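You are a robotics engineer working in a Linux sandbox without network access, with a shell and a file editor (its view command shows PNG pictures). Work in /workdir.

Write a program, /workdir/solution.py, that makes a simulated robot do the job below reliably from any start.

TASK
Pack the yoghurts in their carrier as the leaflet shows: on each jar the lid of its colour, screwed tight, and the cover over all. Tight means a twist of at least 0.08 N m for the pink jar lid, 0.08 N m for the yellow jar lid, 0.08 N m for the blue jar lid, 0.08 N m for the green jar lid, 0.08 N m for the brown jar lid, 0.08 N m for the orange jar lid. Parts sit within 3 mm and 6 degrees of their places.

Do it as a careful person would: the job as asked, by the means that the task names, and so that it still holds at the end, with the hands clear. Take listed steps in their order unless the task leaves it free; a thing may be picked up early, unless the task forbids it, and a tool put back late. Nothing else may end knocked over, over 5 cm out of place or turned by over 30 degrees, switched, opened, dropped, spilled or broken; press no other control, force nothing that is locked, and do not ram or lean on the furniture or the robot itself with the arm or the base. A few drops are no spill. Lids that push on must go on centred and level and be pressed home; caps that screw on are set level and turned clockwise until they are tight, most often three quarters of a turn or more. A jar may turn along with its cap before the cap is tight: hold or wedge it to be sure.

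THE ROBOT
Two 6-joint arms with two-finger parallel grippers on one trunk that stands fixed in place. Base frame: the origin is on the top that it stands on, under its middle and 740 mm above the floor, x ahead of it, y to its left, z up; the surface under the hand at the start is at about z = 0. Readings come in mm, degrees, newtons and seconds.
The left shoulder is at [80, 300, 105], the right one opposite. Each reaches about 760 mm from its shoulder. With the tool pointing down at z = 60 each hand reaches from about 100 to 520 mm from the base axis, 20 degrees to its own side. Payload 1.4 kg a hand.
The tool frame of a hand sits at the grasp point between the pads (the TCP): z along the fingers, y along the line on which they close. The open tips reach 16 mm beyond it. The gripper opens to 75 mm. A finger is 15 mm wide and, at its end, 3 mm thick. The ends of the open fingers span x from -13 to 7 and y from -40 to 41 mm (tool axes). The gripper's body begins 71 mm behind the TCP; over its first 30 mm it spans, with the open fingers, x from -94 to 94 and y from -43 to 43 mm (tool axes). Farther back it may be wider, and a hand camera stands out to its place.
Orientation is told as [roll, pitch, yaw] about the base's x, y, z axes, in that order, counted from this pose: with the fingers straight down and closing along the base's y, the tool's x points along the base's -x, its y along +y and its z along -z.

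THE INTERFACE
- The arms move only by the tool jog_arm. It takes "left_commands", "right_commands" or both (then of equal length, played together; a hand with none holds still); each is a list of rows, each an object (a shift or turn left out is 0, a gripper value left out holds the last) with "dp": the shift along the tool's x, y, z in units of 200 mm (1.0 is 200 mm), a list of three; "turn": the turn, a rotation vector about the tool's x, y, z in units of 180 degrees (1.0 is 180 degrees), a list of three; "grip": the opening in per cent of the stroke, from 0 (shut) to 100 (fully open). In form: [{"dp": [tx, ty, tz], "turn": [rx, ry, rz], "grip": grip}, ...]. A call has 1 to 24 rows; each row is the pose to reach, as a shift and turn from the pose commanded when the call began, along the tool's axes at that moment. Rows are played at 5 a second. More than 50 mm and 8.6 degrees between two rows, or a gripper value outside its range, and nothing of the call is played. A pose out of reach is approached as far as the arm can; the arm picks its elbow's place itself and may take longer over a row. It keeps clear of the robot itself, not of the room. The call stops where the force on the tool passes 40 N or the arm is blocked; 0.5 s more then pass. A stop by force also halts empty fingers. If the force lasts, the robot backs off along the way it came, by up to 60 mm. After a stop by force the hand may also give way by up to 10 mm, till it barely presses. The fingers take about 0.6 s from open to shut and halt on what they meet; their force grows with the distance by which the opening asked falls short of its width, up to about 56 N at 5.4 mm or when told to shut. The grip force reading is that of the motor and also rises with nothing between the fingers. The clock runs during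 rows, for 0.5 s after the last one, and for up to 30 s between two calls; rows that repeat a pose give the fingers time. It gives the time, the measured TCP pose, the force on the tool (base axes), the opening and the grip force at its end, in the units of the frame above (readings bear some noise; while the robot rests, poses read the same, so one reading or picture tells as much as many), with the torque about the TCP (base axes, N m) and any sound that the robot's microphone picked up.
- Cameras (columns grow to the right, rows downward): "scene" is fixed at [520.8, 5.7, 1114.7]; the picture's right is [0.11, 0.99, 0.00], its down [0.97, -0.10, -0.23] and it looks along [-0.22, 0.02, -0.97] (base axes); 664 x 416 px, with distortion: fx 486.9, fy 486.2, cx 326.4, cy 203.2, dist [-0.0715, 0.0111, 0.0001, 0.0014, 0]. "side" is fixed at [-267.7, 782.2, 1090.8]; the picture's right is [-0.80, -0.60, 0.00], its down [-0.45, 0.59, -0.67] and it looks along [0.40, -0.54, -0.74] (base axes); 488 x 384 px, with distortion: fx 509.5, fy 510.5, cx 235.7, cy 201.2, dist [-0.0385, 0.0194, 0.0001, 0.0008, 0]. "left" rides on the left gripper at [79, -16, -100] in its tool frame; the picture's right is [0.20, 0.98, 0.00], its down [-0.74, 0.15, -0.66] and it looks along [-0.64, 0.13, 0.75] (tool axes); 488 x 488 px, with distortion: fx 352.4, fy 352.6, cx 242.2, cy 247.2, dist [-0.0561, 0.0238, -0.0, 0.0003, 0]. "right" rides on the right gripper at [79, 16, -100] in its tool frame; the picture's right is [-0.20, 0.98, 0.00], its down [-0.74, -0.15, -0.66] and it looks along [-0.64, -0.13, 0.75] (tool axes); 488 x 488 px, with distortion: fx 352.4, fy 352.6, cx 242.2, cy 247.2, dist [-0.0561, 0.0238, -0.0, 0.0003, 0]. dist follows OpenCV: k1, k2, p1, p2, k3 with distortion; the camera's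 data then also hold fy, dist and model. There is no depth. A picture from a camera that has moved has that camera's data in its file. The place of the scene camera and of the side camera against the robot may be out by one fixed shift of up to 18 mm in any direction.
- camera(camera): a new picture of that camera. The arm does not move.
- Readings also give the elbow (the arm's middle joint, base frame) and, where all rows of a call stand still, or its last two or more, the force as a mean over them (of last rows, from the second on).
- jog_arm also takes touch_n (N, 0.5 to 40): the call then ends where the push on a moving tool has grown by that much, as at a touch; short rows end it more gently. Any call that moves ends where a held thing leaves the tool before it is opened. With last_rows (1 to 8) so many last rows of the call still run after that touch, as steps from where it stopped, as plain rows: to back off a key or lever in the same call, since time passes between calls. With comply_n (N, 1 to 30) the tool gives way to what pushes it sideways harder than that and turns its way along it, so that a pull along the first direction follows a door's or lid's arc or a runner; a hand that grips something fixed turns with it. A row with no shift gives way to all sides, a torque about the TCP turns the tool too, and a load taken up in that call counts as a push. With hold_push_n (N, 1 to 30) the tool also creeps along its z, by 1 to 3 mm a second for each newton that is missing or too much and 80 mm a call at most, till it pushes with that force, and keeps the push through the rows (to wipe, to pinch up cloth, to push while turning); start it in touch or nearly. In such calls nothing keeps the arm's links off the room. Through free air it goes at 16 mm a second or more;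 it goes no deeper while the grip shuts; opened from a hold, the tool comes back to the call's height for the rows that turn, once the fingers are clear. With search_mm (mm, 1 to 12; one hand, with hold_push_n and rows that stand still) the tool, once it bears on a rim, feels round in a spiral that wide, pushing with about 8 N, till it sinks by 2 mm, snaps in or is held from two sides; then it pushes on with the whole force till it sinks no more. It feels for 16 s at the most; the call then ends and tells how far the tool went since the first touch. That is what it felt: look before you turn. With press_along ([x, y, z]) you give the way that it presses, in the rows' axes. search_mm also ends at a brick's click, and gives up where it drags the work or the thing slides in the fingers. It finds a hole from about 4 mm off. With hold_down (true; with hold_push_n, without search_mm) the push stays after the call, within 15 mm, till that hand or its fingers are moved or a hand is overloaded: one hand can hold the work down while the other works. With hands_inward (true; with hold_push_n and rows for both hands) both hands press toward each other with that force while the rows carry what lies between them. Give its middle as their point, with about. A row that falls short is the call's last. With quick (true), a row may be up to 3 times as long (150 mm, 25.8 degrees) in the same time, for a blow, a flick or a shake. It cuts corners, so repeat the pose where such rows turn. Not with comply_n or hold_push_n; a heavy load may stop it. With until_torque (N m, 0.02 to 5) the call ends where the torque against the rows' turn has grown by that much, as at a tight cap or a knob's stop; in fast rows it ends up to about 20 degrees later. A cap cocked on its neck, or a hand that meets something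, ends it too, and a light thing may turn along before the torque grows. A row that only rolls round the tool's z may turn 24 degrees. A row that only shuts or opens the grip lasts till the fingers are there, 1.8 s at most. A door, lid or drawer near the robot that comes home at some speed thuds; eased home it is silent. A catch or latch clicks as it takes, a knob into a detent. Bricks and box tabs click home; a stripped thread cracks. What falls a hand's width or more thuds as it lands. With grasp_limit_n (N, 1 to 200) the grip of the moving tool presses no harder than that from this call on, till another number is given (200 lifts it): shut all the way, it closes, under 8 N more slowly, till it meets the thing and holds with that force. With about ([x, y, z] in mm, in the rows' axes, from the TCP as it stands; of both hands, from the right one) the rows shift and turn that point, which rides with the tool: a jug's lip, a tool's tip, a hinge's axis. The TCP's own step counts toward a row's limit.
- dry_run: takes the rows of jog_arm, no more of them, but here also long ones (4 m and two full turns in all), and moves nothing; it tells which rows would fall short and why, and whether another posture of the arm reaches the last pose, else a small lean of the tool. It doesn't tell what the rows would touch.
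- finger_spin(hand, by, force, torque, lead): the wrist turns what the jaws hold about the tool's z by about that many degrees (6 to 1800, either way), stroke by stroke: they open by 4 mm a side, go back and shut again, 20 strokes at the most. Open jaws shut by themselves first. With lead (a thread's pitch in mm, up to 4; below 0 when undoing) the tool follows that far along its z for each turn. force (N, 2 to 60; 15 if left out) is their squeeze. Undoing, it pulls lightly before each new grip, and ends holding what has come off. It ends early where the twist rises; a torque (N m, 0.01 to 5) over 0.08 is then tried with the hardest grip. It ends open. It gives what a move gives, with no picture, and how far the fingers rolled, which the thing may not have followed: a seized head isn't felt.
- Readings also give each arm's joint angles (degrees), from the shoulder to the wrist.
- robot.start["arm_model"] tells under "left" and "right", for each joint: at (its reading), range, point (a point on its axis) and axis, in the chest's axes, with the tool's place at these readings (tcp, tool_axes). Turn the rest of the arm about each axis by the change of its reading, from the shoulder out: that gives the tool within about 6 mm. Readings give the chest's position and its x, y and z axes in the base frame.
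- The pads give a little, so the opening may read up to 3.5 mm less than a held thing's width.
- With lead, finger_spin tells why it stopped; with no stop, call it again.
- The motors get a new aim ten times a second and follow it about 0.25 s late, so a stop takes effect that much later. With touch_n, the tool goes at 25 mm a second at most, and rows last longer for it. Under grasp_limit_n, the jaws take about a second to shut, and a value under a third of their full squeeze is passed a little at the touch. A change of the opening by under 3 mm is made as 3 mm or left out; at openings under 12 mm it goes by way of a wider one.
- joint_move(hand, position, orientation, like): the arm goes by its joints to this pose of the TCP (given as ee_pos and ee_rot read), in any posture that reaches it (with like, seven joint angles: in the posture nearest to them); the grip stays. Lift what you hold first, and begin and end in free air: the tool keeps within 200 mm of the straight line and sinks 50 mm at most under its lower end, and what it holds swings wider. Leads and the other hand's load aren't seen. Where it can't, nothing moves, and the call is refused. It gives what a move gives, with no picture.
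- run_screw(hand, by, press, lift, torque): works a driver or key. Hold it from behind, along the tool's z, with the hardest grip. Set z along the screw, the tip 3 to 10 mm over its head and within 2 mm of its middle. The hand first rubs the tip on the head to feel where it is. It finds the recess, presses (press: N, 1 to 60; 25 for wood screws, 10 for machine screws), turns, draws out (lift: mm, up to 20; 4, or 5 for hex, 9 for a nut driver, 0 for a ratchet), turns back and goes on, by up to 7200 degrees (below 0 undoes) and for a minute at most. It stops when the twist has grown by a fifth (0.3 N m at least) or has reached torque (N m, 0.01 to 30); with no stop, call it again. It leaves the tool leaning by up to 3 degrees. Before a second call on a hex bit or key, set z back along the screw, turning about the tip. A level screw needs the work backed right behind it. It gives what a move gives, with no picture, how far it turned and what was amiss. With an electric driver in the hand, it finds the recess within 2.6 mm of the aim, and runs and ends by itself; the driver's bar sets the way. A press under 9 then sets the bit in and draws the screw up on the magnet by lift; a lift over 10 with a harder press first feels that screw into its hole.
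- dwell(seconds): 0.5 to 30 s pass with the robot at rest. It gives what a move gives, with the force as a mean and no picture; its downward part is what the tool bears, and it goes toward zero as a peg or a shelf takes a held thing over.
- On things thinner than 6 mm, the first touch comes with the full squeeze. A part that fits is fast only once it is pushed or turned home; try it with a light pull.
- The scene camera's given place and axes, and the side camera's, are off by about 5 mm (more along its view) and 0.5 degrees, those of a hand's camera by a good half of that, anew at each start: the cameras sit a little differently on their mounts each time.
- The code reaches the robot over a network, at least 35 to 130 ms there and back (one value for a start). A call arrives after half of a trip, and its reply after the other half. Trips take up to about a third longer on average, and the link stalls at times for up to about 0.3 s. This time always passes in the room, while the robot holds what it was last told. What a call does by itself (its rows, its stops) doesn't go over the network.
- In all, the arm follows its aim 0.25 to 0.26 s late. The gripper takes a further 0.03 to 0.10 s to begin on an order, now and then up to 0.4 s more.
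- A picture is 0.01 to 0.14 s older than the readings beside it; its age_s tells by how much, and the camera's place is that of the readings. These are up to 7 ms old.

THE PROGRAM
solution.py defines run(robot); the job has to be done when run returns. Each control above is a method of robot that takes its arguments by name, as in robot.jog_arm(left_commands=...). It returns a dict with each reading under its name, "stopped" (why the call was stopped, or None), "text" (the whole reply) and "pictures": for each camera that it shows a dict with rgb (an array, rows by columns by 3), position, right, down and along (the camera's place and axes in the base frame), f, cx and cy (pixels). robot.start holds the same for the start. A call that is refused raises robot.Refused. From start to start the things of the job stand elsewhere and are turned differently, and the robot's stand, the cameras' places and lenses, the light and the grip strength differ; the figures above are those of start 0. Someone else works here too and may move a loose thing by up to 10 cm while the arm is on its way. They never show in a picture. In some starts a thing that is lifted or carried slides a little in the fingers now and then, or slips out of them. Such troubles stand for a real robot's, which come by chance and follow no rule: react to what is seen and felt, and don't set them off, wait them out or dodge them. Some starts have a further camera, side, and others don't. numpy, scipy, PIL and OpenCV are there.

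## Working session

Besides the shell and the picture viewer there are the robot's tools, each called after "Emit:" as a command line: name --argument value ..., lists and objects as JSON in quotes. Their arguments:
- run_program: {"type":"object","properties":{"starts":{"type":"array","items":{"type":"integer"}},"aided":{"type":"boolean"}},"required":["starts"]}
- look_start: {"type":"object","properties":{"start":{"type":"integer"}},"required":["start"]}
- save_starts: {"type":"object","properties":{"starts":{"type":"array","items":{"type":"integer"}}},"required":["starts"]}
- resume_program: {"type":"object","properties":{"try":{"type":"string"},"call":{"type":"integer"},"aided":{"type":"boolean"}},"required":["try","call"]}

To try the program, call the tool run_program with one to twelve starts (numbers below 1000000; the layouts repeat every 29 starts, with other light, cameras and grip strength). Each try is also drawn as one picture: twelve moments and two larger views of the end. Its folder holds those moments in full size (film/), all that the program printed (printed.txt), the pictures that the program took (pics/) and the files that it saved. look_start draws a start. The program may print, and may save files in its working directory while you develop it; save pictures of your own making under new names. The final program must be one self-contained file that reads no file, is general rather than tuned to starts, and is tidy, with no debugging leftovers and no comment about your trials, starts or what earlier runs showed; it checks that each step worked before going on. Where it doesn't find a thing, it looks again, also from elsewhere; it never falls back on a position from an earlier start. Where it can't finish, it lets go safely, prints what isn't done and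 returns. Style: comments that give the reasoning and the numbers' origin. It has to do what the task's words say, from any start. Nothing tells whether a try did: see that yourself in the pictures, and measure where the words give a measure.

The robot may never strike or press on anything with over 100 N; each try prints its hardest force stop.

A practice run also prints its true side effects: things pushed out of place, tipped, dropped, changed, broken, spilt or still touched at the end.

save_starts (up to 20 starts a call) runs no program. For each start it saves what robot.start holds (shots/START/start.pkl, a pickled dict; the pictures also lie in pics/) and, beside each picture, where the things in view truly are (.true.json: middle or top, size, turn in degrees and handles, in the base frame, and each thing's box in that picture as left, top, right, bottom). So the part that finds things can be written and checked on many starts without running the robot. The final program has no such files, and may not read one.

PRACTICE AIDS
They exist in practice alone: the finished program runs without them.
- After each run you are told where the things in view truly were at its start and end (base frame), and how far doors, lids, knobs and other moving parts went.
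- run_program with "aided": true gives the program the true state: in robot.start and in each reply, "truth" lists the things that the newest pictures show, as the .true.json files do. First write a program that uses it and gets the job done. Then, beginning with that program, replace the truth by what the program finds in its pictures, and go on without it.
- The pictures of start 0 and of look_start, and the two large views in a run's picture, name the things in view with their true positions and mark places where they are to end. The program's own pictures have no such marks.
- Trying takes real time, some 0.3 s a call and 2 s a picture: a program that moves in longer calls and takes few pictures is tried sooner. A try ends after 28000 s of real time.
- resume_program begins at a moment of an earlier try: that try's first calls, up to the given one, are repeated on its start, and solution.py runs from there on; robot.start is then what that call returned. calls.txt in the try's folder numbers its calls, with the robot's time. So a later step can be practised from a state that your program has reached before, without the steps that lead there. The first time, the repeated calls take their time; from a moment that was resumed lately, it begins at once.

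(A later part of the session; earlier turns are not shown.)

```bash
cd /workdir && ls && ls runs | tail -15 && wc -l src/*.py && cat src/30_arm.py
```

```text
__pycache__
a1.py
a10.py
a11.py
a12.py
a13.py
a14.py
a15.py
a16.py
a17.py
a18.py
a19.py
a2.py
a20.py
a21.py
a22.py
a23.py
a24.py
a3.py
a4.py
a5.py
a6.py
a7.py
a8.py
a9.py
b1.py
b10.py
b11.py
b12.py
b13.py
b14.py
b15.py
b16.py
b17.py
b18.py
b19.py
b2.py
b20.py
b21.py
b22.py
b23.py
b24.py
b25.py
b26.py
b27.py
b28.py
b29.py
b3.py
b30.py
b31.py
b32.py
b33.py
b34.py
b35.py
b36.py
b37.py
b4.py
b5.py
b6.py
b7.py
b8.py
b9.py
boards.pkl
build.sh
c1.py
c10.py
c11.py
c12.py
c2.py
c3.py
c4.py
c5.py
c6.py
c7.py
c8.py
c9.py
cal.pkl
col.pkl
cov.pkl
cov2.pkl
dev
dl.py
dryrows.pkl
e1.py
e2.py
e3.py
e4.py
ed.py
exp
h2.pkl
held13.pkl
heldset.py
hl.py
jars.pkl
jl.py
lib0.py
m200.png
m201.png
m202.png
m203.png
m204.png
m205.png
m206.png
m207.png
m208.png
m209.png
m210.png
m211.png
m212.png
m213.png
m214.png
m215.png
m216.png
m217.png
m218.png
m219.png
m220.png
m221.png
m222.png
m223.png
m224.png
m225.png
m226.png
m227.png
m228.png
m229.png
m230.png
m231.png
m232.png
m233.png
m234.png
m235.png
m236.png
m237.png
m238.png
m239.png
m240.png
m241.png
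m242.png
m243.png
m244.png
m245.png
m246.png
m247.png
m248.png
m249.png
m250.png
m251.png
m252.png
m253.png
m254.png
m255.png
m256.png
mkcov.py
mkh2.py
mkheld.py
mkjars.py
mkposes.py
mkresume.py
mkroutes.py
mock.py
mont.py
mos
mos.py
o1.txt
o2.txt
pics
pl.py
poses.pkl
routes.pkl
runs
shots
solution.py
src
src_026
src_v1
src_v2
start0
t1.py
t10.py
t11.py
t12.py
t13.py
t14.py
t15.py
t16.py
t2.py
t3.py
t4.py
t5.py
t6.py
t6b.py
t7.py
t8.py
t9.py
v
w1.py
w2.py
x1.py
x10.py
x11.py
x12.py
x13.py
x14.py
x15.py
x16.py
x17.py
x18.py
x19.py
x2.py
x20.py
x21.py
x22.py
x23.py
x24.py
x25.py
x3.py
x4.py
x5.py
x6.py
x7.py
x8.py
x9.py
026_start305
026_start307
026_start313
026_start315
026_start317
032_start1009
032_start1013
032_start1022
032_start1040
032_start1061
032_start1067
032_start1078
032_start1079
032_start299
032_start313
    12 src/00_head.py
   133 src/10_geometry.py
   314 src/20_room.py
   243 src/30_arm.py
   299 src/40_view.py
   145 src/45_carrier.py
   276 src/50_pots.py
   153 src/55_table.py
   252 src/60_plan.py
   172 src/70_look.py
   296 src/75_track.py
   440 src/80_pack.py
  2735 total


# ---------------------------------------------------------------- driving an arm

PARKED = np.array([0., -55., 118., 75., 0., 0.])                # folded back over the arm's own base


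class Trouble(Exception):
    """A step did not go as planned."""


def rocking(degrees):
    """Offsets from the aim for all joints. Each lasts two rows, as the motors follow a quarter second late."""
    return np.outer(np.repeat(degrees, 2), [.7, 1, 1, 1, 1, 1])


class Link:
    """The robot and its latest readings."""

    def __init__(self, robot):
        self.robot, self.readings = robot, dict(robot.start)

    def call(self, control, **arguments):
        try:
            reply = getattr(self.robot, control)(**arguments)
        except self.robot.Refused as refusal:
            raise Trouble(f'{control} was refused: {refusal}')
        self.readings.update(reply)
        return reply


class Arm:
    """One arm. Its true joint angles q are the read ones plus offsets, and its true base lies a little off the told
    one. Both are found by looking at the carrier."""

    def __init__(self, link, name):
        self.link, self.name, self.side = link, name, 1 if name == 'left' else -1
        self.base = self.told_base = np.array([60., 300. * self.side, 105.])
        self.offsets = np.zeros(6)
        self.mount = np.zeros(6)                # how the camera truly sits, against its told place in the tool frame
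        self.white = np.zeros(3)                # the log of the colour in which that camera shows white
        self.aim = self.read_pose()             # the pose commanded last; rows count from it
        self.aim_known = False
        self.first_q = self.q
        self.landmark = None                    # the carrier's pose as this arm's camera has been finding it
        self.held, self.grip = None, None       # the thing in the hand, and its pose in the tool frame

    def reading(self, key):
        return self.link.readings[f'{self.name}_{key}']

    def read_pose(self):
        return pose(Rotation.from_euler('xyz', self.reading('ee_rot'), degrees=True).as_matrix() @ DOWN,
                    self.reading('ee_pos'))

    @property
    def q(self):
        return inverse(self.told_base, self.read_pose()) + self.offsets

    @property
    def tool(self):
        return self.forward(self.q)

    @property
    def width(self):
        return self.reading('gripper_width')

    def forward(self, q):
        return forward(self.base, q)

    def solve(self, M):
        return inverse(self.base, M)

    def limits(self):
        """The ranges, less two degrees, as both the readings and the true angles have to keep to them."""
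        low, high = JOINT_MIN + np.maximum(self.offsets, 0) + 2, JOINT_MAX + np.minimum(self.offsets, 0) - 2
        low[2] = FOREARM_BEND + 16              # a nearly straight elbow could tip over
        return low, high

    def clamp(self, q):
        low, high = self.limits()
        return np.clip(q, low + .1, high - .1)

    def slack(self, q):
        """Degrees left to the nearest end of a range; negative where there is no solution."""
        low, high = self.limits()
        return np.nan_to_num(np.minimum(q - low, high - q).min(-1), nan=-1)

    def pedestal(self):
        x, y, _ = self.base
        return [Prism(shift(x, y, 82), (48, 48, 82), 48), block((x - 46, y - 110, 0), (x + 46, y + 110, 20))]

    def load(self):
        """Balls round what the hand holds, in the tool frame."""
        return place_balls(self.grip, BALLS[self.held.kind]) if self.held else None

    @property
    def parked(self):
        return abs(self.q - PARKED).max() < 6

    @property
    def holds_squarely(self):
        """The pads give, so that a held thing reads up to 3.5 mm narrower than it is."""
        half = COVER_BAR.half if self.has_cover else SHAPES[self.held.kind][0].half
        return -4.5 < self.width - 2 * half[np.argmax(abs(self.held.side_held(self.grip)))] < 2.5

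    @property
    def has_cover(self):
        return self.held is not None and self.held.kind == 'cover'

    def idle_postures(self):
        """Where the arm is while the other one works. With the cover it stays to be looked at, and then sinks."""
        if not self.has_cover:
            return [PARKED]
        return [q for q in self.solve(shift(z=[0, -40, -80]) @ self.tool) if np.isfinite(q).all()]

    def trunk(self, q):
        _, shoulder, elbow, wrist, _, _ = skeleton(self.base, q)
        return self.pedestal() + [rod(shoulder, elbow, 45), rod(elbow, wrist, 45)]

    def prisms(self, q, berth=0):
        tool, _, _, _, hub, ahead = skeleton(self.base, q)
        hand = [rod(hub, hub + 75 * ahead, 38), Prism(tool @ shift(5, 0, -145), (105, 60, 85), 30),
                Prism(tool @ shift(-22, 0, -22), (34, self.width / 2 + 20, 40), 10)]
        return self.trunk(q) + [Prism(part.at, part.half + berth, part.radius + berth) for part in hand]

    def load_prisms(self, q):
        return self.held.prisms(self.forward(q) @ self.grip) if self.held else []

    def commands(self, q, opening):
        steps = [untwist(step) for step in inv(self.aim) @ forward(self.told_base, q - self.offsets)]
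        grip = {} if opening is None else {'grip': 100 * opening / FULL_OPENING}
        return {f'{self.name}_commands': [{'dp': (step[:3] / 200).tolist(), 'turn': (step[3:] / 180).tolist(), **grip}
                                          for step in steps]}

    def would_go(self, poses, opening):
        """The robot keeps a margin round itself that only it knows exactly. The rows that lead up to the poses,
        by way of a straighter elbow, don't count."""
        q = self.solve(poses)
        lead = np.linspace(self.q_aim, self.clamp(q[0] - [0, 0, 20, 0, 0, 0]), 10)
        text = self.link.call('dry_run', **self.commands(np.r_[lead, q], opening))['text']
        short = re.search(r'fall short: row [\d, ]*?(\d+) \(', text)
        return not short or int(short[1]) <= len(lead)

    def play(self, q, opening=None, **options):
        """Plays rows given as true joint angles, and tells why they were stopped, if they were."""
        for part in np.array_split(q, -(-len(q) // 24)):
            reply = self.link.call('jog_arm', **self.commands(part, opening), **options)
            self.aim = forward(self.told_base, part[-1] - self.offsets)
            stopped = reply['stopped'] or ('a row fell short' if 'out of reach' in reply['text'] else None)
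            if stopped:
                self.aim, self.aim_known = self.read_pose(), False
                return stopped
        return None

    @property
    def q_aim(self):
        return inverse(self.told_base, self.aim) + self.offsets

    def rows_along(self, corners, step):
        """Rows along a path in joint space, within a row's limits, starting and ending gently."""
        fine = np.concatenate([np.linspace(a, b, 40) for a, b in zip(corners[:-1], corners[1:])])
        tools = self.forward(fine)
        moves = inv(tools[:-1]) @ tools[1:]
        turns = np.degrees(np.arccos(np.clip((np.trace(moves, axis1=1, axis2=2) - 2) / 2, -1, 1)))
        gone = np.r_[0, np.cumsum(np.maximum(norm(moves[:, :3, 3]) / step, turns / 7.5) + 1e-9)]
        count = int(np.ceil(gone[-1]))
        shares = np.cumsum([.5] + [1] * (count - 1) + [.5])
        return np.stack([np.interp(shares / shares[-1] * gone[-1], gone, joint) for joint in fine.T], 1)

    def follow_rows(self, q, opening=None):
        stopped = self.play(q, opening)
        if stopped:
            raise Trouble(f'the {self.name} arm was stopped: {stopped}')

    def follow(self, corners, step=40., opening=None):
        self.follow_rows(self.rows_along([self.q_aim, *corners], step), opening)

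    def straight(self, M, step=15.):
        """Moves the aim along a straight line to a pose."""
        start = self.forward(self.q_aim)
        way = untwist(inv(start) @ M)
        q = self.solve(np.array([start @ twist(way * t) for t in np.linspace(0, 1, 7)[1:]]))
        if np.isnan(q).any():
            raise Trouble(f'a straight move is out of the {self.name} arm\'s reach')
        self.follow(self.clamp(q), step)

    def nudge(self, x=0, y=0, z=0, step=15.):
        self.straight(shift(x, y, z) @ self.forward(self.q_aim), step)

    def aim_for(self, M):
        """The joint angles to aim at for the tool to get to a pose, given how far the soft arm is off its aim."""
        q = self.solve(M)
        if np.isnan(q).any():
            raise Trouble(f'a pose is out of the {self.name} arm\'s reach')
        return self.clamp(q + self.q_aim - self.q)

    def miss(self, M):
        return norm(self.tool[:3, 3] - M[:3, 3])

    def steer(self, M, tolerance=2.):
        """Takes the tool straight to a pose. Friction leaves it up to 6 mm off its aim, so twice that off the pose
        where a joint turns round. If it stays that far off, it has met something."""
        for most in 14, 9, 9:
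            self.straight(self.forward(self.aim_for(M)))
            if self.miss(M) > most:
                raise Trouble(f'the {self.name} hand met something on its way')
            if self.miss(M) < tolerance:
                return

    def settle(self, M):
        """Takes the tool to a pose close by within a millimetre. The joints stick within half a degree of their
        aim, so they are rocked by a little more than that, and then ever less."""
        if self.miss(M) > 9 or norm(untwist(inv(self.tool) @ M)[3:]) > 4:
            self.steer(M, 9)
        for _ in range(3):
            self.follow_rows(self.aim_for(M) + rocking([.85, -.72, .6, -.5, .4, -.3, 0]))
            if self.miss(M) < 1:
                return

    def glide(self, poses):
        """Takes the settled tool slowly through poses close by. Rocked as much as they stick, the joints don't lag."""
        corners = np.array([self.q_aim] + [self.aim_for(M) for M in poses])
        times = np.linspace(0, 22, len(corners))
        rows = np.stack([np.interp(np.arange(1, 25), times, joint) for joint in corners.T], 1)
        self.follow_rows(rows + rocking([*np.resize([.55, -.55], 11), 0]))

    def set_opening(self, opening, **options):
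        stopped = self.link.call('jog_arm', **{f'{self.name}_commands': [{'grip': 100 * opening / FULL_OPENING}] * 2},
                                 **options)['stopped']
        if stopped:
            self.aim, self.aim_known = self.read_pose(), False

    def find_aim(self):
        """Rows count from the commanded pose, which no reading tells after a stop. In free air a move by the
        joints, which takes an absolute pose, makes it known again."""
        if not self.aim_known:
            here = self.read_pose()
            angles = Rotation.from_matrix(here[:3, :3] @ DOWN).as_euler('xyz', degrees=True)
            try:
                self.link.call('joint_move', hand=self.name, position=here[:3, 3].tolist(), orientation=angles.tolist())
            except Trouble:
                return
            self.aim, self.aim_known = here, True
```

```bash
cd /workdir && cat src/60_plan.py && cat x25.py
```

```text
# ---------------------------------------------------------------- choosing grasps and regrasps

STANDOFF = 55.                                  # a hand comes and goes along its fingers, from and to this far back
LID_TIGHT, LID_LOOSE = 32.5, 37.                # the height of a lid's middle over its jar's, as measured
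JAR_SEAT = POCKET_FLOOR + JAR_HALF[2]
REGRASP = 2.                                    # what setting a thing down and taking it anew costs
MAKESHIFT = REGRASP + 2.                        # and so with a grasp that is askew or shallow


def by_the_tips(pitch, depth):
    """Tool poses, pitched about the closing line, that have the origin between the pads and the tips' lowest
    corner so far below it."""
    angle = np.radians(pitch)
    return turn(1, pitch) @ pose(DOWN) @ shift(-1.5, 0, (depth - 5.5 * abs(np.sin(angle))) / np.cos(angle) - 16)


class Grasps:
    """The ways to hold a kind of thing: tool poses in its frame, each of which may be turned by its period."""

    def __init__(self, poses, costs, opening, force):
        self.poses, self.costs, self.opening, self.force = poses, costs, opening, force


def jar_grasps():
    """By two flat sides, at any pitch. High up the fingers clear the carrier; near the middle the weight twists
    least. The camera should see the band from the side."""
    pitch, height = combinations(np.arange(-135, 136, 15), (16, 4))
    poses = shift(z=height) @ turn(1, pitch) @ pose(DOWN)
    sideways = abs(unit(carry(poses, np.array([[79., 0, -100]]))[:, 0] - BAND_Z * UP)[:, 0])
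    costs = 1.5 * crowding(sideways, .55) + np.sin(np.radians(pitch)) ** 2 * (.6 + height / 50)
    return Grasps(poses, costs, 68., 45.)


def lid_grasps():
    pitch = np.arange(-60, 41, 10)
    return Grasps(by_the_tips(pitch, 5.5), (pitch / 45) ** 2, 66., 15.)


def cover_grasps():
    """Across the bar or along it, pitched no more than leaves the camera and the fingers over the cover's top."""
    pitch, yaw = combinations(np.arange(-42, 31, 6), (0, 90))
    return Grasps(COVER_BAR.at @ turn(2, yaw) @ by_the_tips(pitch, 7.5), (pitch / 45) ** 2 + yaw / 200, 75., 30.)


def makeshift_jar_grasps():
    """Askew to its sides, over its corners, anywhere along it or by the tips only: the pads' friction holds it."""
    roll, skew, pitch, height, back = combinations(np.arange(-30, 46, 15), np.arange(-24, 25, 12),
                                                   np.arange(-150, 151, 15), (16, 4, -10, -22), (0, 9))
    poses = shift(z=height) @ turn(2, roll) @ turn(0, skew) @ turn(1, pitch) @ pose(DOWN) @ shift(z=-back)
    play = gaps(place_balls(poses, hand_balls(1, FULL_OPENING)), SHAPES['jar']).min(1)
    costs = (2 * crowding(play, 12) + (skew / 24) ** 2 + .5 * abs(np.sin(np.radians(2 * roll))) +
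             (height / 30) ** 2 + back / 12)
    return Grasps(poses[play > 4], costs[play > 4], FULL_OPENING, 30.)


def makeshift_lid_grasps():
    """In finer steps, and askew by less than the 18 degrees of its diagonal, over which it would flip."""
    yaw, skew, pitch = combinations((0, 7.5), np.arange(-12, 13, 6), np.arange(-70, 71, 5))
    poses = turn(2, yaw) @ turn(0, skew) @ by_the_tips(pitch, 5.5)
    return Grasps(poses, (pitch / 50) ** 2 + (skew / 12) ** 2, 66., 15.)


GRASPS = {'jar': jar_grasps(), 'lid': lid_grasps(), 'cover': cover_grasps()}
MAKESHIFTS = {'jar': makeshift_jar_grasps(), 'lid': makeshift_lid_grasps(), 'cover': GRASPS['cover']}


def opening_for(thing, grip):
    return (GRASPS if thing.askew(grip) < 5 else MAKESHIFTS)[thing.kind].opening


def seat_of(thing):
    """Where a thing belongs, in the carrier's frame."""
    if thing.kind == 'cover':
        return shift(z=LEDGE + COVER_HALF[2])
    return shift(*POCKETS[thing.colour], JAR_SEAT + (LID_TIGHT if thing.kind == 'lid' else 0))


def variants(thing, places, grasps):
    """Tool poses by place, grasp and turn of the thing."""
    turns = turn(2, np.arange(0, 360, PERIODS[thing.kind]))
    return places[:, None, None] @ (turns @ grasps[:, None])


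# How high over its seat each kind is lined up: a centimetre over the carrier, the jar's mouth or the lids.
HOVER = {'jar': 41., 'lid': 22., 'cover': 68.}
BACKING_OUT = (0, 0), (0, 25), (0, STANDOFF)


def way_costs(room, arm, thing, tools, stations, opening):
    """How awkward each tool pose is, with the stations (so far up and back) on the way to it; inf if it won't do."""
    flat = tools.reshape(-1, 4, 4)
    costs, alive = np.zeros(len(flat)), np.flatnonzero(flat[:, 2, 2] < -.45)
    for up, back in stations:
        q = arm.solve(shift(z=up) @ flat[alive] @ shift(z=-back))
        gap = room.clearance(arm, q, opening, ignore=[thing], grasping=True)
        costs[alive] = np.maximum(costs[alive], 3 * crowding(gap, 14) + 1.5 * crowding(arm.slack(q), 9))
        alive = alive[gap > 1.5]
    result = np.full(len(flat), np.inf)
    result[alive] = costs[alive]
    return result.reshape(tools.shape[:-2])


def stroke_steps(costs):
    """For each turn of a lid's grasp, by how many further steps it can be turned clockwise."""
    ahead = np.array([np.roll(costs, k, -1) < 2 for k in range(1, 13)])
    return np.cumprod(ahead, 0).sum(0)


def seat_costs(room, arm, thing, seat, grasps):
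    """Costs by grasp and turn of packing a thing. A lid must be turned by a sixth at least before it is let go,
    and fingers that slant a lot hold too little of it."""
    tools = variants(thing, seat[None], grasps)[0]
    hover = HOVER[thing.kind]
    costs = way_costs(room, arm, thing, tools, (*BACKING_OUT, (hover / 2, 0), (hover + 4, 0)),
                      62. if thing.kind == 'jar' else GRASPS[thing.kind].opening)
    if thing.kind == 'lid':
        steps = stroke_steps(way_costs(room, arm, thing, tools, BACKING_OUT, GRASPS['lid'].opening))
        costs += np.where(steps >= 4, 2 * crowding(steps, 10), np.inf)
        costs += 3 * (np.maximum(180 - tilt(tools) - 38, 0) / 12) ** 2
    return costs


def free_places(room, thing):
    """Poses in which the thing could rest on the board or the table, at a number of well spread spots."""
    spots = np.array(combinations(np.arange(165., 520, 12.5), np.arange(-380., 381, 12.5), [0.])).T
    spots = spots[np.all([norm((spots - arm.base)[:, :2]) > 190 for arm in room.arms], 0)]
    spots[:, 2], to_rim = room.floor_under(spots)
    others = room.fixtures() + [prism for other in room.things if other is not thing and other.at is not None
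                                for prism in other.prisms()]
    radius = {'jar': 46, 'lid': 26, 'cover': 75}[thing.kind]
    space = np.min([prism.distance(spots + 8 * UP) for prism in others], 0) - radius
    good = (space > 15) & (to_rim > radius) & ((spots[:, 2] > 0) | (thing.kind != 'cover'))
    spots, worth, chosen = spots[good], np.minimum(space[good], 70), []
    while len(chosen) < 22 and worth.max(initial=0) > 0:
        chosen.append(spots[np.argmax(worth)])
        worth[norm(spots - chosen[-1]) < 55] = 0
    if thing.kind == 'jar':
        rests = np.r_[shift(z=JAR_HALF[2]) @ turn(2, np.arange(0, 90, 18)),
                      shift(z=JAR_HALF[0]) @ turn(2, np.arange(0, 360, 24)) @ turn(1, 90),
                      shift(z=JAR_HALF[2]) @ turn(2, [0, 45]) @ turn(1, 180)]
    else:
        rests = shift(z=[LID_HALF]) if thing.kind == 'lid' else shift(z=COVER_HALF[2]) @ turn(2, np.arange(0, 180, 15))
    places = (pose(p=np.reshape(chosen, (-1, 1, 3))) @ rests).reshape(-1, 4, 4)
    return places[gaps(place_balls(places, BALLS[thing.kind]), others).min(1, initial=AMPLE) > 12]


class Plan:
    """The cheapest way for a thing to its seat, by up to two stops on the table. A jar that lies or leans has to be
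    stood up in steps, and what one arm can take only the other may be able to pack.

    Without a seat, the thing only has to get away from a place. After a setback, chance shuffles the costs."""

    def __init__(self, room, thing, seat, setbacks=0, away_from=(0, 0, 1000)):
        self.room, self.thing, self.seat, self.away_from = room, thing, seat, away_from
        self.grasps = GRASPS[thing.kind]
        self.random, self.doubt = np.random.default_rng(setbacks), min(.6 * setbacks, 3)
        self.places = self.values = self.by_stop = None
        self.direct = np.full((len(room.arms), len(self.grasps.poses)), np.inf)
        if seat is not None:
            self.direct = np.array([seat_costs(room, arm, thing, seat, self.grasps.poses).min(-1) for arm in room.arms])

    def costs(self, arm, places, grasps, opening):
        return way_costs(self.room, arm, self.thing, variants(self.thing, places, grasps), BACKING_OUT, opening)

    def shuffled(self, costs):
        return costs + self.doubt * self.random.random(costs.shape)

    def weigh_stops(self):
        """What remains to be paid after each possible stop, and for each arm and grasp by way of the best one."""
        if self.places is None:
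            self.places = free_places(self.room, self.thing)
            costs = np.array([self.costs(arm, self.places, self.grasps.poses, self.grasps.opening).min(-1)
                              for arm in self.room.arms])
            onward = self.direct
            for _ in range(2):
                if self.seat is None:
                    onward = 8 * crowding(norm(self.places[:, :3, 3] - self.away_from), 300)[:, None]
                    self.values = (costs + onward).min((0, 2))
                else:
                    self.values = (costs + (onward + self.grasps.costs)[:, None]).min((0, 2)) + REGRASP
                self.values += 2 * REGRASP * (tilt(self.places) > 135)      # on its head only for want of a choice
                self.by_stop = (costs + self.values[:, None]).min(1, initial=np.inf)
                onward = np.minimum(self.direct, self.by_stop)

    def stop_costs(self, arm, grip):
        """Costs by stop and turn for a thing in this grip. A stop that leads nowhere still beats none."""
        self.weigh_stops()
        costs = self.costs(arm, self.places, inv(grip)[None], opening_for(self.thing, grip))[:, 0]
        return costs + np.minimum(self.values, 50)[:, None]

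    def costs_here(self, grasps):
        """Costs by arm, grasp and turn of taking the thing where it lies. What is like a failed try costs more."""
        arms, tools = self.room.arms, variants(self.thing, self.thing.at[None], grasps.poses)[0]
        costs = np.array([way_costs(self.room, arm, self.thing, tools, BACKING_OUT, grasps.opening) for arm in arms])
        for arm, tool in self.thing.tried:
            unlike = ((tools - tool)[..., :3, :] / [.6, .6, .6, 30]) ** 2
            costs[arms.index(arm)] += 1.5 * np.exp(-unlike.sum((-1, -2)))
        return costs + grasps.costs[:, None]

    def cheapest(self, costs, grasps):
        """The few cheapest choices: cost, arm and grasp."""
        costs = self.shuffled(costs)
        order = np.unravel_index(np.argsort(costs, None)[:min(np.isfinite(costs).sum(), 15)], costs.shape)
        period = PERIODS[self.thing.kind]
        return [(costs[k, grasp, turned], self.room.arms[k], turn(2, period * turned) @ grasps.poses[grasp])
                for k, grasp, turned in zip(*order)]

    def pick(self):
        """The arm and its grasp, or None."""
        here = self.costs_here(self.grasps)
        total = here + self.direct[..., None]
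        if total.min() > here.min() + REGRASP + .5:
            self.weigh_stops()
            total = here + np.minimum(self.direct, self.by_stop)[..., None]
        choices = self.cheapest(total, self.grasps)
        if total.min() + self.doubt > MAKESHIFT + 1:
            makeshifts = MAKESHIFTS[self.thing.kind]
            choices += [(cost + MAKESHIFT - REGRASP + self.best_stop(arm, inv(grasp))[0], arm, grasp)
                        for cost, arm, grasp in self.cheapest(self.costs_here(makeshifts), makeshifts)]
        for cost, arm, grasp in sorted(choices, key=lambda choice: choice[0]):
            if np.isfinite(cost) and (norm(self.thing.at[:2, 3] - arm.base[:2]) > 260 or arm.would_go(
                    self.thing.at @ grasp @ shift(z=[-STANDOFF, -25, 3]), opening_for(self.thing, inv(grasp)))):
                return arm, grasp
        return None

    def best_stop(self, arm, grip):
        """The cost and the pose of the best stop for a thing in this grip. If it is so askew, or has swung so far in
        the fingers, that it can't be set down flat anywhere, it is set on an edge, from which it settles."""
        square = self.thing.squared(grip)
        swung = pose(p=square[:3, 3]) @ turn(1, [12, -12, 24, -24]) @ pose(square[:3, :3])
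        for flat in grip, square, *swung:
            costs, off = self.shuffled(self.stop_costs(arm, flat)), norm(untwist(inv(flat) @ grip)[3:])
            if np.isfinite(costs).any() and off < 31:
                stop, turned = np.unravel_index(np.argmin(costs), costs.shape)
                at = self.places[stop] @ turn(2, PERIODS[self.thing.kind] * turned) @ inv(flat) @ grip
                edge = SHAPES[self.thing.kind][0].half[0] * np.sin(np.radians(off))
                return costs.min() + off / 4, shift(z=edge) @ at
        return np.inf, None

    def place(self, arm, may_pack=True):
        """Whether the held thing goes to its seat, and the pose that it is to get, which is None if there is none."""
        cost, at = np.inf, None
        if may_pack and self.seat is not None:
            costs = self.shuffled(seat_costs(self.room, arm, self.thing, self.seat, inv(arm.grip)[None])[0])
            cost, at = costs.min(), self.seat @ turn(2, PERIODS[self.thing.kind] * np.argmin(costs))
        if cost > REGRASP + .5 + self.doubt:
            stop_cost, stop = self.best_stop(arm, arm.grip)
            if stop_cost <= cost:
                return False, stop
        return True, at
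from dl import *
def show(d,a,b,side):
    r=Run(d); print('==',d)
    for k in range(a,b+1):
        e=r.rec[k]; p=r.at(k); arm=p.arms[side=='right']; rows=e['kw'].get(side+'_commands',[])
        st=r.rec[k+1]['state']['arms'][side]; arm.aim=st['aim']
        print(k,e['control'],e['tag'][-30:],len(rows),'q',arm.q.round(1),'aim-q',(arm.q_aim-arm.q).round(1),'tool',arm.tool[:3,3].round(),'F',arm.reading('ft_force'),'J',arm.reading('joint angles'),e.get('refused',''),str(e.get('reply',{}).get('stopped'))[:30], 'row1',np.round(np.array(rows[0].get('dp',[0]))*200,1) if rows else '',np.round(np.array(rows[0].get('turn',[0]))*180,1) if rows else '')
show('032_start1022',199,209,'right'); show('032_start1040',351,357,'right'); show('032_start1040',366,377,'right'); show('032_start1061',291,293,'right'); show('032_start1079',273,275,'right'); show('032_start299',376,383,'left')
```

```bash
cd /workdir && cat src/80_pack.py
```

```text
# ---------------------------------------------------------------- doing the job

RIM = {'jar': 30., 'lid': 10.5, 'cover': 10.}   # how high over its seat each kind stands if it misses the opening
ENTRY = {'jar': 18., 'lid': 0., 'cover': -4.}   # the height first aimed at: the soft arm then pushes with 5 N at most
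STUCK = {'jar': 25., 'lid': 7.5, 'cover': 4.}   # a lid that has gone over the neck rests on the thread, at 4.5
STALL = .15                                     # N m; a stroke stops when the torque has grown by this much
FIRM = .17                                      # N m; the 0.08 that the task asks for, plus the wrist's own friction
THREAD = 455.                                   # as measured, a lid gets tight after so many degrees
POCKET_PLAY = 4.5                               # and its jar then turns along by so many, until the pocket stops it
STROKE = np.arange(3.75, 180, 7.5)              # the turns of a stroke's rows; the first step also takes up the lag
EMPTY = 6.                                      # fingers closer than this hold nothing


def thread_height(lid):
    return max(1 - lid.turned / THREAD, 0) * (LID_LOOSE - LID_TIGHT)


def succeeds(step, *arguments):
    """A fit to a useless picture can also fail in the arithmetic, and that is a setback like any other."""
    try:
        step(*arguments)
    except (Trouble, ArithmeticError, LookupError, ValueError, cv2.error) as trouble:
        print(trouble)
        return False
    return True


class Packer(Tracker):
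    """Brings each thing to its seat, looking before every step and checking after it."""

    def seat(self, thing):
        return self.carrier.at @ seat_of(thing)

    def height(self, arm):
        """How high over its seat the held thing is."""
        return (inv(self.seat(arm.held)) @ arm.tool @ arm.grip)[2, 3]

    def is_seated(self, thing, at):
        """A jar that is not home is off by a centimetre or more, and one on its head shows its band that much too
        low. If the cover is not home, a corner of it stands that much too high."""
        off = inv(self.seat(thing)) @ at
        if thing is self.cover:
            return norm(off[:2, 3]) < 7 and off[2, 3] + abs(off[2, :2]) @ COVER_HALF[:2] < 6
        return norm(off[:2, 3]) < 8 and abs(off[2, 3]) < 6 and tilt(off) < 8

    def check_surroundings(self, place):
        for thing in self.room.things:
            if thing.doubted and thing.at is not None and min(p.distance(place) for p in thing.prisms()) < 170:
                raise Trouble(f'the {thing.name} is not where it was')

    def check_carrier(self, view):
        if not self.track_carrier(view):
            self.carrier.doubt()
        if self.carrier.doubted:
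            raise Trouble('the carrier is not where it was')

    def holder(self, thing):
        return next((arm for arm in self.arms if arm.held is thing), None)

    def check_hold(self, arm, squarely=True):
        """A thing that was taken askew, or has slid to its neck, can still be carried and set down."""
        thing = arm.held
        if arm.width < EMPTY:
            raise Trouble(f'the {thing.name} is not in the hand')
        if not arm.holds_squarely and squarely:
            raise Trouble(f'the {thing.name} is not held squarely')
        if arm.holds_squarely and thing.askew(arm.grip) > 4:
            arm.grip = thing.squared(arm.grip)

    def release(self, arm, opening):
        thing, at = arm.held, arm.tool @ arm.grip
        arm.set_opening(opening)
        arm.held, thing.at = None, at

    def shut(self, arm, thing):
        grip = inv(arm.tool) @ thing.at
        arm.set_opening(0, grasp_limit_n=GRASPS[thing.kind].force)
        arm.held, arm.grip, thing.at = thing, shift(y=-grip[1, 3]) @ grip, None         # shutting has centred it
        if not arm.holds_squarely and (thing.askew(grip) < 5 or arm.width < 44):
            self.release(arm, opening_for(thing, grip))
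            thing.doubted = thing.seat is None
            raise Trouble(f'the fingers did not shut on the {thing.name} as they should')
        self.check_hold(arm, False)

    def grasp(self, arm, thing, grasp):
        """Takes the hand from the standoff to its grasp and shuts it there. The last look may have shown that there
        is less room than was planned for, and then the grasp gives way a little."""
        aside, back, pitch = changes = combinations((0, -3, 3), (0, 2), (0, -5, 5))
        tools = thing.at @ grasp @ shift(0, aside, -back) @ turn(1, pitch)
        costs = way_costs(self.room, arm, thing, tools, BACKING_OUT[:2], opening_for(thing, inv(grasp)))
        if np.isinf(costs.min()):
            raise Trouble(f'the way to the {thing.name} is not free')
        arm.steer(tools[np.argmin(costs + 1.2 * np.count_nonzero(changes, 0))])
        self.shut(arm, thing)

    def take(self, arm, thing, grasp, views):
        self.travel(arm, arm.solve(thing.at @ grasp @ shift(z=-STANDOFF)), opening_for(thing, inv(grasp)))
        for leeway in 10, 5:
            before, views = thing.at, views + [self.shoot(arm)]
            if not self.track(thing, views) or norm((thing.at - before)[:3, 3]) > leeway:
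                thing.doubt()
            if thing.kind == 'jar':
                thing.at = self.weigh_mouth(thing, thing.at, views[-1:])
                thing.doubted |= tilt(inv(before) @ thing.at) > 90
            self.check_surroundings(before[:3, 3])
            arm.steer(thing.at @ grasp @ shift(z=-30), 4)
        self.grasp(arm, thing, grasp)
        if thing is self.cover:
            arm.nudge(z=50, step=8)
        else:
            arm.nudge(z=12, step=6)
            arm.straight(arm.forward(arm.q_aim) @ shift(z=12 - STANDOFF))
        view = self.look_at_load(arm)
        if view and thing.kind == 'jar':
            arm.grip = inv(view.tool) @ self.weigh_mouth(thing, view.tool @ arm.grip, [view])

    def look_at_load(self, arm):
        """Gives the view, if it shows the held lid or jar well."""
        self.check_hold(arm, False)
        view = None if arm.has_cover else self.shoot(arm)
        return view if view and self.track_held(view) else None

    def let_go(self, arm, opening):
        """Eases the strain in the soft arm first, or the hand would jump as it opens."""
        arm.held.doubts = 0
        arm.straight(arm.tool)
        self.release(arm, opening)
        arm.straight(arm.tool @ shift(z=-STANDOFF))

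    def set_down(self, arm, at):
        thing = arm.held
        self.travel(arm, arm.solve(shift(z=8) @ at @ inv(arm.grip) @ shift(z=10 - STANDOFF)))
        self.look_at_load(arm)
        self.check_surroundings(at[:3, 3])
        arm.steer(shift(z=14) @ at @ inv(arm.grip))
        arm.nudge(z=-24 if thing.kind == 'jar' else -20, step=5)        # a jar's weight has to leave the arm too
        self.let_go(arm, opening_for(thing, arm.grip))
        thing.at = at

    def watch_cover(self, holder, guess):
        """The cover fills the picture of the hand that holds it, so the other arm looks at it and the carrier,
        from another side in each attempt. Once the cover is down it hides the carrier."""
        watcher = next(arm for arm in self.arms if arm is not holder)
        seat = self.seat(self.cover)[:3, 3]
        views = [] if watcher.parked else [self.shoot(watcher)]
        for _ in range(3):
            if not views:
                views = self.look_closely(seat + 15 * UP, self.cover, self.watched_from, watcher)
                self.watched_from += [view.at[:3, 3] for view in views]
            if views:
                if guess[2, 3] > seat[2] + 40:
                    self.check_carrier(views[0])
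                at = self.track_cover(views.pop(), guess, holder.tool if holder.held else None)
                if at is not None:
                    return at
        raise Trouble('the cover was not seen over the carrier')

    def look_at_work(self, arm):
        """One picture shows both the held thing and the carrier, so that the errors of the arm that takes it cancel."""
        self.check_hold(arm)
        if arm.has_cover:
            arm.grip = inv(arm.tool) @ self.watch_cover(arm, arm.tool @ arm.grip)
        else:
            view = self.shoot(arm)
            self.track_held(view)
            self.check_carrier(view)

    def over_seat(self, arm, turned, height):
        """The tool's pose when it holds its thing so high over the seat, and turned so far against it."""
        return self.seat(arm.held) @ shift(z=height) @ turn(2, turned) @ inv(arm.grip)

    def approach(self, arm, turned):
        """Brings the held thing over its seat, with a look at the carrier from a safe height first."""
        hover = HOVER[arm.held.kind]
        lookouts = raised(arm.solve(self.over_seat(arm, turned, hover)), np.arange(2, 24, 2))
        good = (altitude(arm, lookouts, arm.load()) > SAFE_HEIGHT + 4) & (arm.slack(lookouts) > 0)
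        self.travel(arm, lookouts[np.argmax(good)])
        self.look_at_work(arm)
        self.move(arm, arm.solve(self.over_seat(arm, turned, hover)))
        self.line_up(arm, turned, hover)

    def line_up(self, arm, turned, height):
        """What is left after this is small enough to be put right on the way down."""
        for _ in range(3):
            arm.settle(self.over_seat(arm, turned, height))
            self.look_at_work(arm)
            off = untwist(inv(self.over_seat(arm, turned, height) @ arm.grip) @ arm.tool @ arm.grip)
            if norm(off[:2]) < 3 and norm(off[3:]) < 2:
                return

    def sink(self, arm, turned, height):
        arm.glide([self.over_seat(arm, turned, z) for z in np.linspace(self.height(arm), height, 4)])

    def feel_round(self, arm):
        """Rubs the thing round on the rim. The circles are wide, as friction keeps it some 5 mm behind its aim."""
        share = np.arange(1, 49) / 48
        radius, way = 10 * np.sin(np.pi * share), 4 * 2 * np.pi * share
        middle = pose(p=(arm.tool @ arm.grip)[:3, 3])
        moves = shift(radius * np.cos(way), radius * np.sin(way)) @ turn(2, .25 * radius * np.sin(2.5 * way))
        q = arm.solve(middle @ moves @ inv(middle) @ arm.forward(arm.q_aim))
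        if np.isfinite(q).all():
            arm.follow_rows(arm.clamp(q))

    def insert(self, arm, turned):
        thing = arm.held
        self.sink(arm, turned, ENTRY[thing.kind])
        if self.height(arm) > STUCK[thing.kind]:
            self.feel_round(arm)
        if self.height(arm) > STUCK[thing.kind] and not arm.has_cover:
            raise Trouble(f'the {thing.name} stands on the rim')

    def seat_jar(self, arm, turned):
        """A jar that is more than half way in can't go astray, and is let go even if the grip holds it a bit askew."""
        jar = arm.held
        self.insert(arm, turned)
        arm.nudge(z=-self.height(arm) - 6, step=5)
        if self.height(arm) > 12:               # it may have slid down in the fingers
            self.look_at_work(arm)
        if self.height(arm) > 12:
            raise Trouble(f'the {jar.name} sticks in its pocket')
        self.let_go(arm, 62)
        view = self.shoot(arm)
        self.track_carrier(view)
        jar.at = self.seat(jar) @ turn(2, turned)
        if refit(jar, jar.at, [view], staying_near(jar.at, 1.5, 1), self.in_the_way(jar), (3, 2, 1))[1] < .4:
            jar.doubted = True
            raise Trouble(f'the {jar.name} is not seen in its pocket')
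        jar.seat = seat_of(jar)

    def seat_cover(self, arm, turned):
        self.insert(arm, turned)
        self.look_at_work(arm)
        if not self.is_seated(self.cover, arm.tool @ arm.grip):
            self.feel_round(arm)
            self.look_at_work(arm)
        if not self.is_seated(self.cover, arm.tool @ arm.grip):
            raise Trouble('the cover is not down on the carrier')
        self.let_go(arm, FULL_OPENING)
        self.cover.at = self.watch_cover(arm, self.cover.at)
        if not self.is_seated(self.cover, self.cover.at):
            raise Trouble('the cover did not stay down')
        self.cover.seat = seat_of(self.cover)

    def arc(self, arm, lid, start, angles):
        """Joint angles that take the tool from a pose clockwise round a lid's axis, as far as there is room."""
        seat = self.seat(lid)
        tools = seat @ turn(2, -angles) @ inv(seat) @ start
        q = arm.solve(tools)
        gap = self.room.clearance(arm, q, GRASPS['lid'].opening, ignore=[lid, self.jars[lid.colour]])
        return q[np.cumprod((gap > 0) & (arm.slack(arm.solve(tools @ shift(z=-STANDOFF))) > -1)) > 0]

    def stroke(self, arm):
        """The rows of a clockwise stroke. It aims 3 mm low, to push lightly and to follow the lid down its thread."""
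        seat = self.seat(arm.held)
        start = inv(seat) @ arm.tool
        start[:3, 3] -= (*(start @ arm.grip)[:2, 3], 3)
        return self.arc(arm, arm.held, seat @ start, STROKE)

    def swing_back(self, arm):
        """Opens the fingers, goes back round the lid and takes it again."""
        lid, grasp = arm.held, inv(arm.grip)
        middle = inv(self.seat(lid)) @ arm.tool @ arm.grip
        expected = thread_height(lid)
        lid.at = self.seat(lid) @ shift(z=np.clip(middle[2, 3], expected - 2, expected + 2)) @ turn(2, heading(middle))
        q = self.arc(arm, lid, lid.at @ grasp, -STROKE[STROKE < 60 + max(THREAD - lid.turned, 0)])
        arm.held = None
        arm.set_opening(GRASPS['lid'].opening)
        if len(q) < 4:
            raise Trouble(f'there is no room to turn the {lid.name}')
        lid.at = lid.at @ turn(2, STROKE[len(q) - 1])
        arm.follow_rows(q)
        arm.steer(lid.at @ grasp, 2.5)
        self.shut(arm, lid)

    def tighten(self, arm):
        """Turns the lid until it resists firmly at the end of two strokes in a row. The wrist's friction can feign a
        stop, so only short strokes that run to their end count. They can't harm the thread, as the pads slip at about
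        0.25 N m. A lid that resists well before the thread's end has to do so again in a fresh grip."""
        lid, firm, stopped = arm.held, 0, None
        for _ in range(30):
            short = stopped or firm
            if len(self.stroke(arm)) < (2 if short else 4) or firm == 2:
                self.swing_back(arm)
            q, before = self.stroke(arm), arm.tool
            if len(q) < 2:
                break
            stopped = arm.play(q[[0, 1, 1]]) if short else arm.play(q, until_torque=STALL)
            lid.turned += wrap(-heading(arm.tool @ inv(before)) - 90, 360) + 90
            self.check_hold(arm)
            firm = firm + 1 if not stopped and arm.reading('wrist_torque')[2] > FIRM else 0
            if firm > (1 if lid.turned > THREAD - 30 else 3):
                lid.tight, seat = True, self.seat(lid)
                arm.straight(seat @ turn(2, POCKET_PLAY) @ inv(seat) @ arm.tool)        # squares the jar again
                return self.let_go(arm, GRASPS['lid'].opening)
            if lid.turned > 2 * THREAD:
                lid.seat, lid.turned = None, 0.
                raise Trouble(f'the {lid.name} does not catch on its thread')
        raise Trouble(f'the {lid.name} does not get tight')

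    def seat_lid(self, arm, turned):
        self.insert(arm, turned)
        arm.held.seat = seat_of(arm.held)
        self.tighten(arm)

    def regrip_lid(self, lid):
        """Takes a lid that is on its jar in the way that allows the longest stroke."""
        options, grasps = [], GRASPS['lid']
        for arm in self.arms:
            costs = way_costs(self.room, arm, lid, variants(lid, self.seat(lid)[None], grasps.poses)[0], BACKING_OUT,
                              grasps.opening)
            costs += grasps.costs[:, None] + 4 * crowding(stroke_steps(costs), 12) + arm.parked
            grasp, turned = np.unravel_index(np.argmin(costs), costs.shape)
            options.append((costs.min(), arm, variants(lid, pose()[None], grasps.poses)[0, grasp, turned]))
        _, arm, grasp = min(options, key=lambda option: option[0])
        self.travel(arm, arm.solve(self.seat(lid) @ grasp @ shift(z=-STANDOFF)), grasps.opening)
        self.check_carrier(self.shoot(arm))
        lid.at = self.seat(lid) @ shift(z=thread_height(lid))
        self.grasp(arm, lid, grasp)
        return arm

    def fetch(self, plan):
        """Takes a thing from where it lies, after a look by the arm that is to take it and from another side."""
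        thing = plan.thing
        arm, grasp = plan.pick() or (None, None)
        camera = [] if arm is None else [(thing.at @ grasp @ shift(z=-STANDOFF) @ told_eye(arm.side))[:3, 3]]
        views = self.locate(thing, arm, camera)
        choice = plan.pick()
        if choice is not None:
            thing.tried.append((choice[0], thing.at @ choice[1]))
            self.take(choice[0], thing, choice[1], views)
            thing.tried.clear()
        return choice and choice[0]

    def deliver(self, arm, plan, may_pack):
        thing, (packs, at) = arm.held, plan.place(arm, may_pack and arm.holds_squarely)
        if at is None:
            raise Trouble(f'there is no place for the {thing.name}')
        if not packs:
            return self.set_down(arm, at)
        turned = heading(inv(self.seat(thing)) @ at)
        self.approach(arm, turned)
        {'jar': self.seat_jar, 'lid': self.seat_lid, 'cover': self.seat_cover}[thing.kind](arm, turned)

    def make_room(self, thing, setbacks):
        """Sets aside a loose thing without which this one could be taken."""
        loose = [other for other in self.room.things if other not in (thing, self.carrier) and other.seat is None
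                 and other.at is not None and norm((other.at - thing.at)[:3, 3]) < 260]
        for other in sorted(loose, key=lambda other: norm((other.at - thing.at)[:3, 3])):
            at, other.at = other.at, None
            helps = Plan(self.room, thing, self.seat(thing)).pick()
            other.at = at
            plan = Plan(self.room, other, None, setbacks, thing.at[:3, 3])
            if helps and plan.pick() and self.fetch(plan):
                return self.deliver(self.holder(other), plan, False)
        raise Trouble(f'there is no way to take the {thing.name}')

    def empty_hands(self, setbacks, but=None):
        for arm in self.arms:
            if arm.held not in (None, but):
                self.deliver(arm, Plan(self.room, arm.held, None, setbacks), False)

    def back_off(self, arm):
        """After trouble the hand rises. It first lets go of a lid that is on its thread, which would take the jar
        along, and opens if it has lost its load."""
        thing = arm.held
        if thing and thing.seat is not None:
            self.release(arm, GRASPS[thing.kind].opening)
        elif thing:
            arm.set_opening(0, grasp_limit_n=GRASPS[thing.kind].force)
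            if arm.width < EMPTY:
                self.release(arm, 40)
                thing.at[2, 3], thing.doubted, thing.evidence = min(thing.at[2, 3], 60), True, 0.
        start, shares = arm.tool, np.array([.3, .6, 1])
        if altitude(arm, arm.q, arm.load()) < SAFE_HEIGHT:
            for up, back in ([(68, 0)] if arm.has_cover else []) + (
                    [(40, 0), (25, 20), (0, 40)] if arm.held else [(0, 45), (20, 25), (30, 0)]):
                q = arm.solve(shift(z=up * shares) @ start @ shift(z=-back * shares))
                if (arm.slack(q) > 0).all():
                    return arm.play(arm.rows_along([arm.q_aim, arm.solve(start), *q], 12))

    def persist(self, step, done, attempts):
        """Repeats a step, which is told the number of setbacks so far, until something is done."""
        setbacks = 0
        for _ in range(attempts):
            if not done() and not succeeds(step, setbacks):
                setbacks += 1
                for arm in self.arms:
                    succeeds(self.back_off, arm)

    def advance(self, thing, setbacks):
        """Does whatever comes next on a thing's way into the carrier."""
        self.review()
        self.empty_hands(setbacks, but=thing)
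        if thing.seat is not None:
            return self.tighten(self.regrip_lid(thing))
        arm = self.holder(thing)
        if not arm and thing.at is None:
            self.locate(thing)
        if not arm and thing.kind != 'lid' and self.is_seated(thing, thing.at):
            thing.seat = seat_of(thing)
            return
        plan = Plan(self.room, thing, self.seat(thing), setbacks)
        thing.misses = thing.misses + 1 if arm else 0
        arm = arm or self.fetch(plan)
        if not arm:
            return self.make_room(thing, setbacks)
        self.deliver(arm, plan, thing.misses < (6 if arm.has_cover else 3))        # then a fresh grip may help

    def pack(self, thing):
        thing.losses = 0
        self.persist(lambda setbacks: self.advance(thing, setbacks), lambda: thing.done or thing.losses > 1, 14)
        self.carrier.doubts = 0

    def pack_all(self):
        """In the leaflet's order: the jars, their lids, the cover. What fails gets a second chance before the next
        stage, as it may be easier once its neighbours are gone."""
        for stage in self.jars, self.lids:
            for thing in 2 * list(stage.values()):
                if not thing.done and (stage is self.jars or self.jars[thing.colour].done):
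                    self.pack(thing)
        if all(lid.done for lid in self.lids.values()):
            self.pack(self.cover)

    def finish(self):
        """Leaves the hands empty and out of the way."""
        self.persist(self.empty_hands, lambda: len(self.free_arms()) == len(self.arms), 6)
        for arm in self.free_arms():
            self.persist(lambda _: self.park(arm), lambda: arm.parked, 3)


def run(robot):
    packer = Packer(robot)
    packer.persist(lambda _: packer.survey(), lambda: packer.room.board is not None, 2)
    if packer.room.board is not None:
        packer.pack_all()
    packer.finish()
    undone = [thing.name for thing in (*packer.jars.values(), *packer.lids.values(), packer.cover) if not thing.done]
    print('Not done: ' + ', '.join(undone) if undone else 'All is packed.')
```

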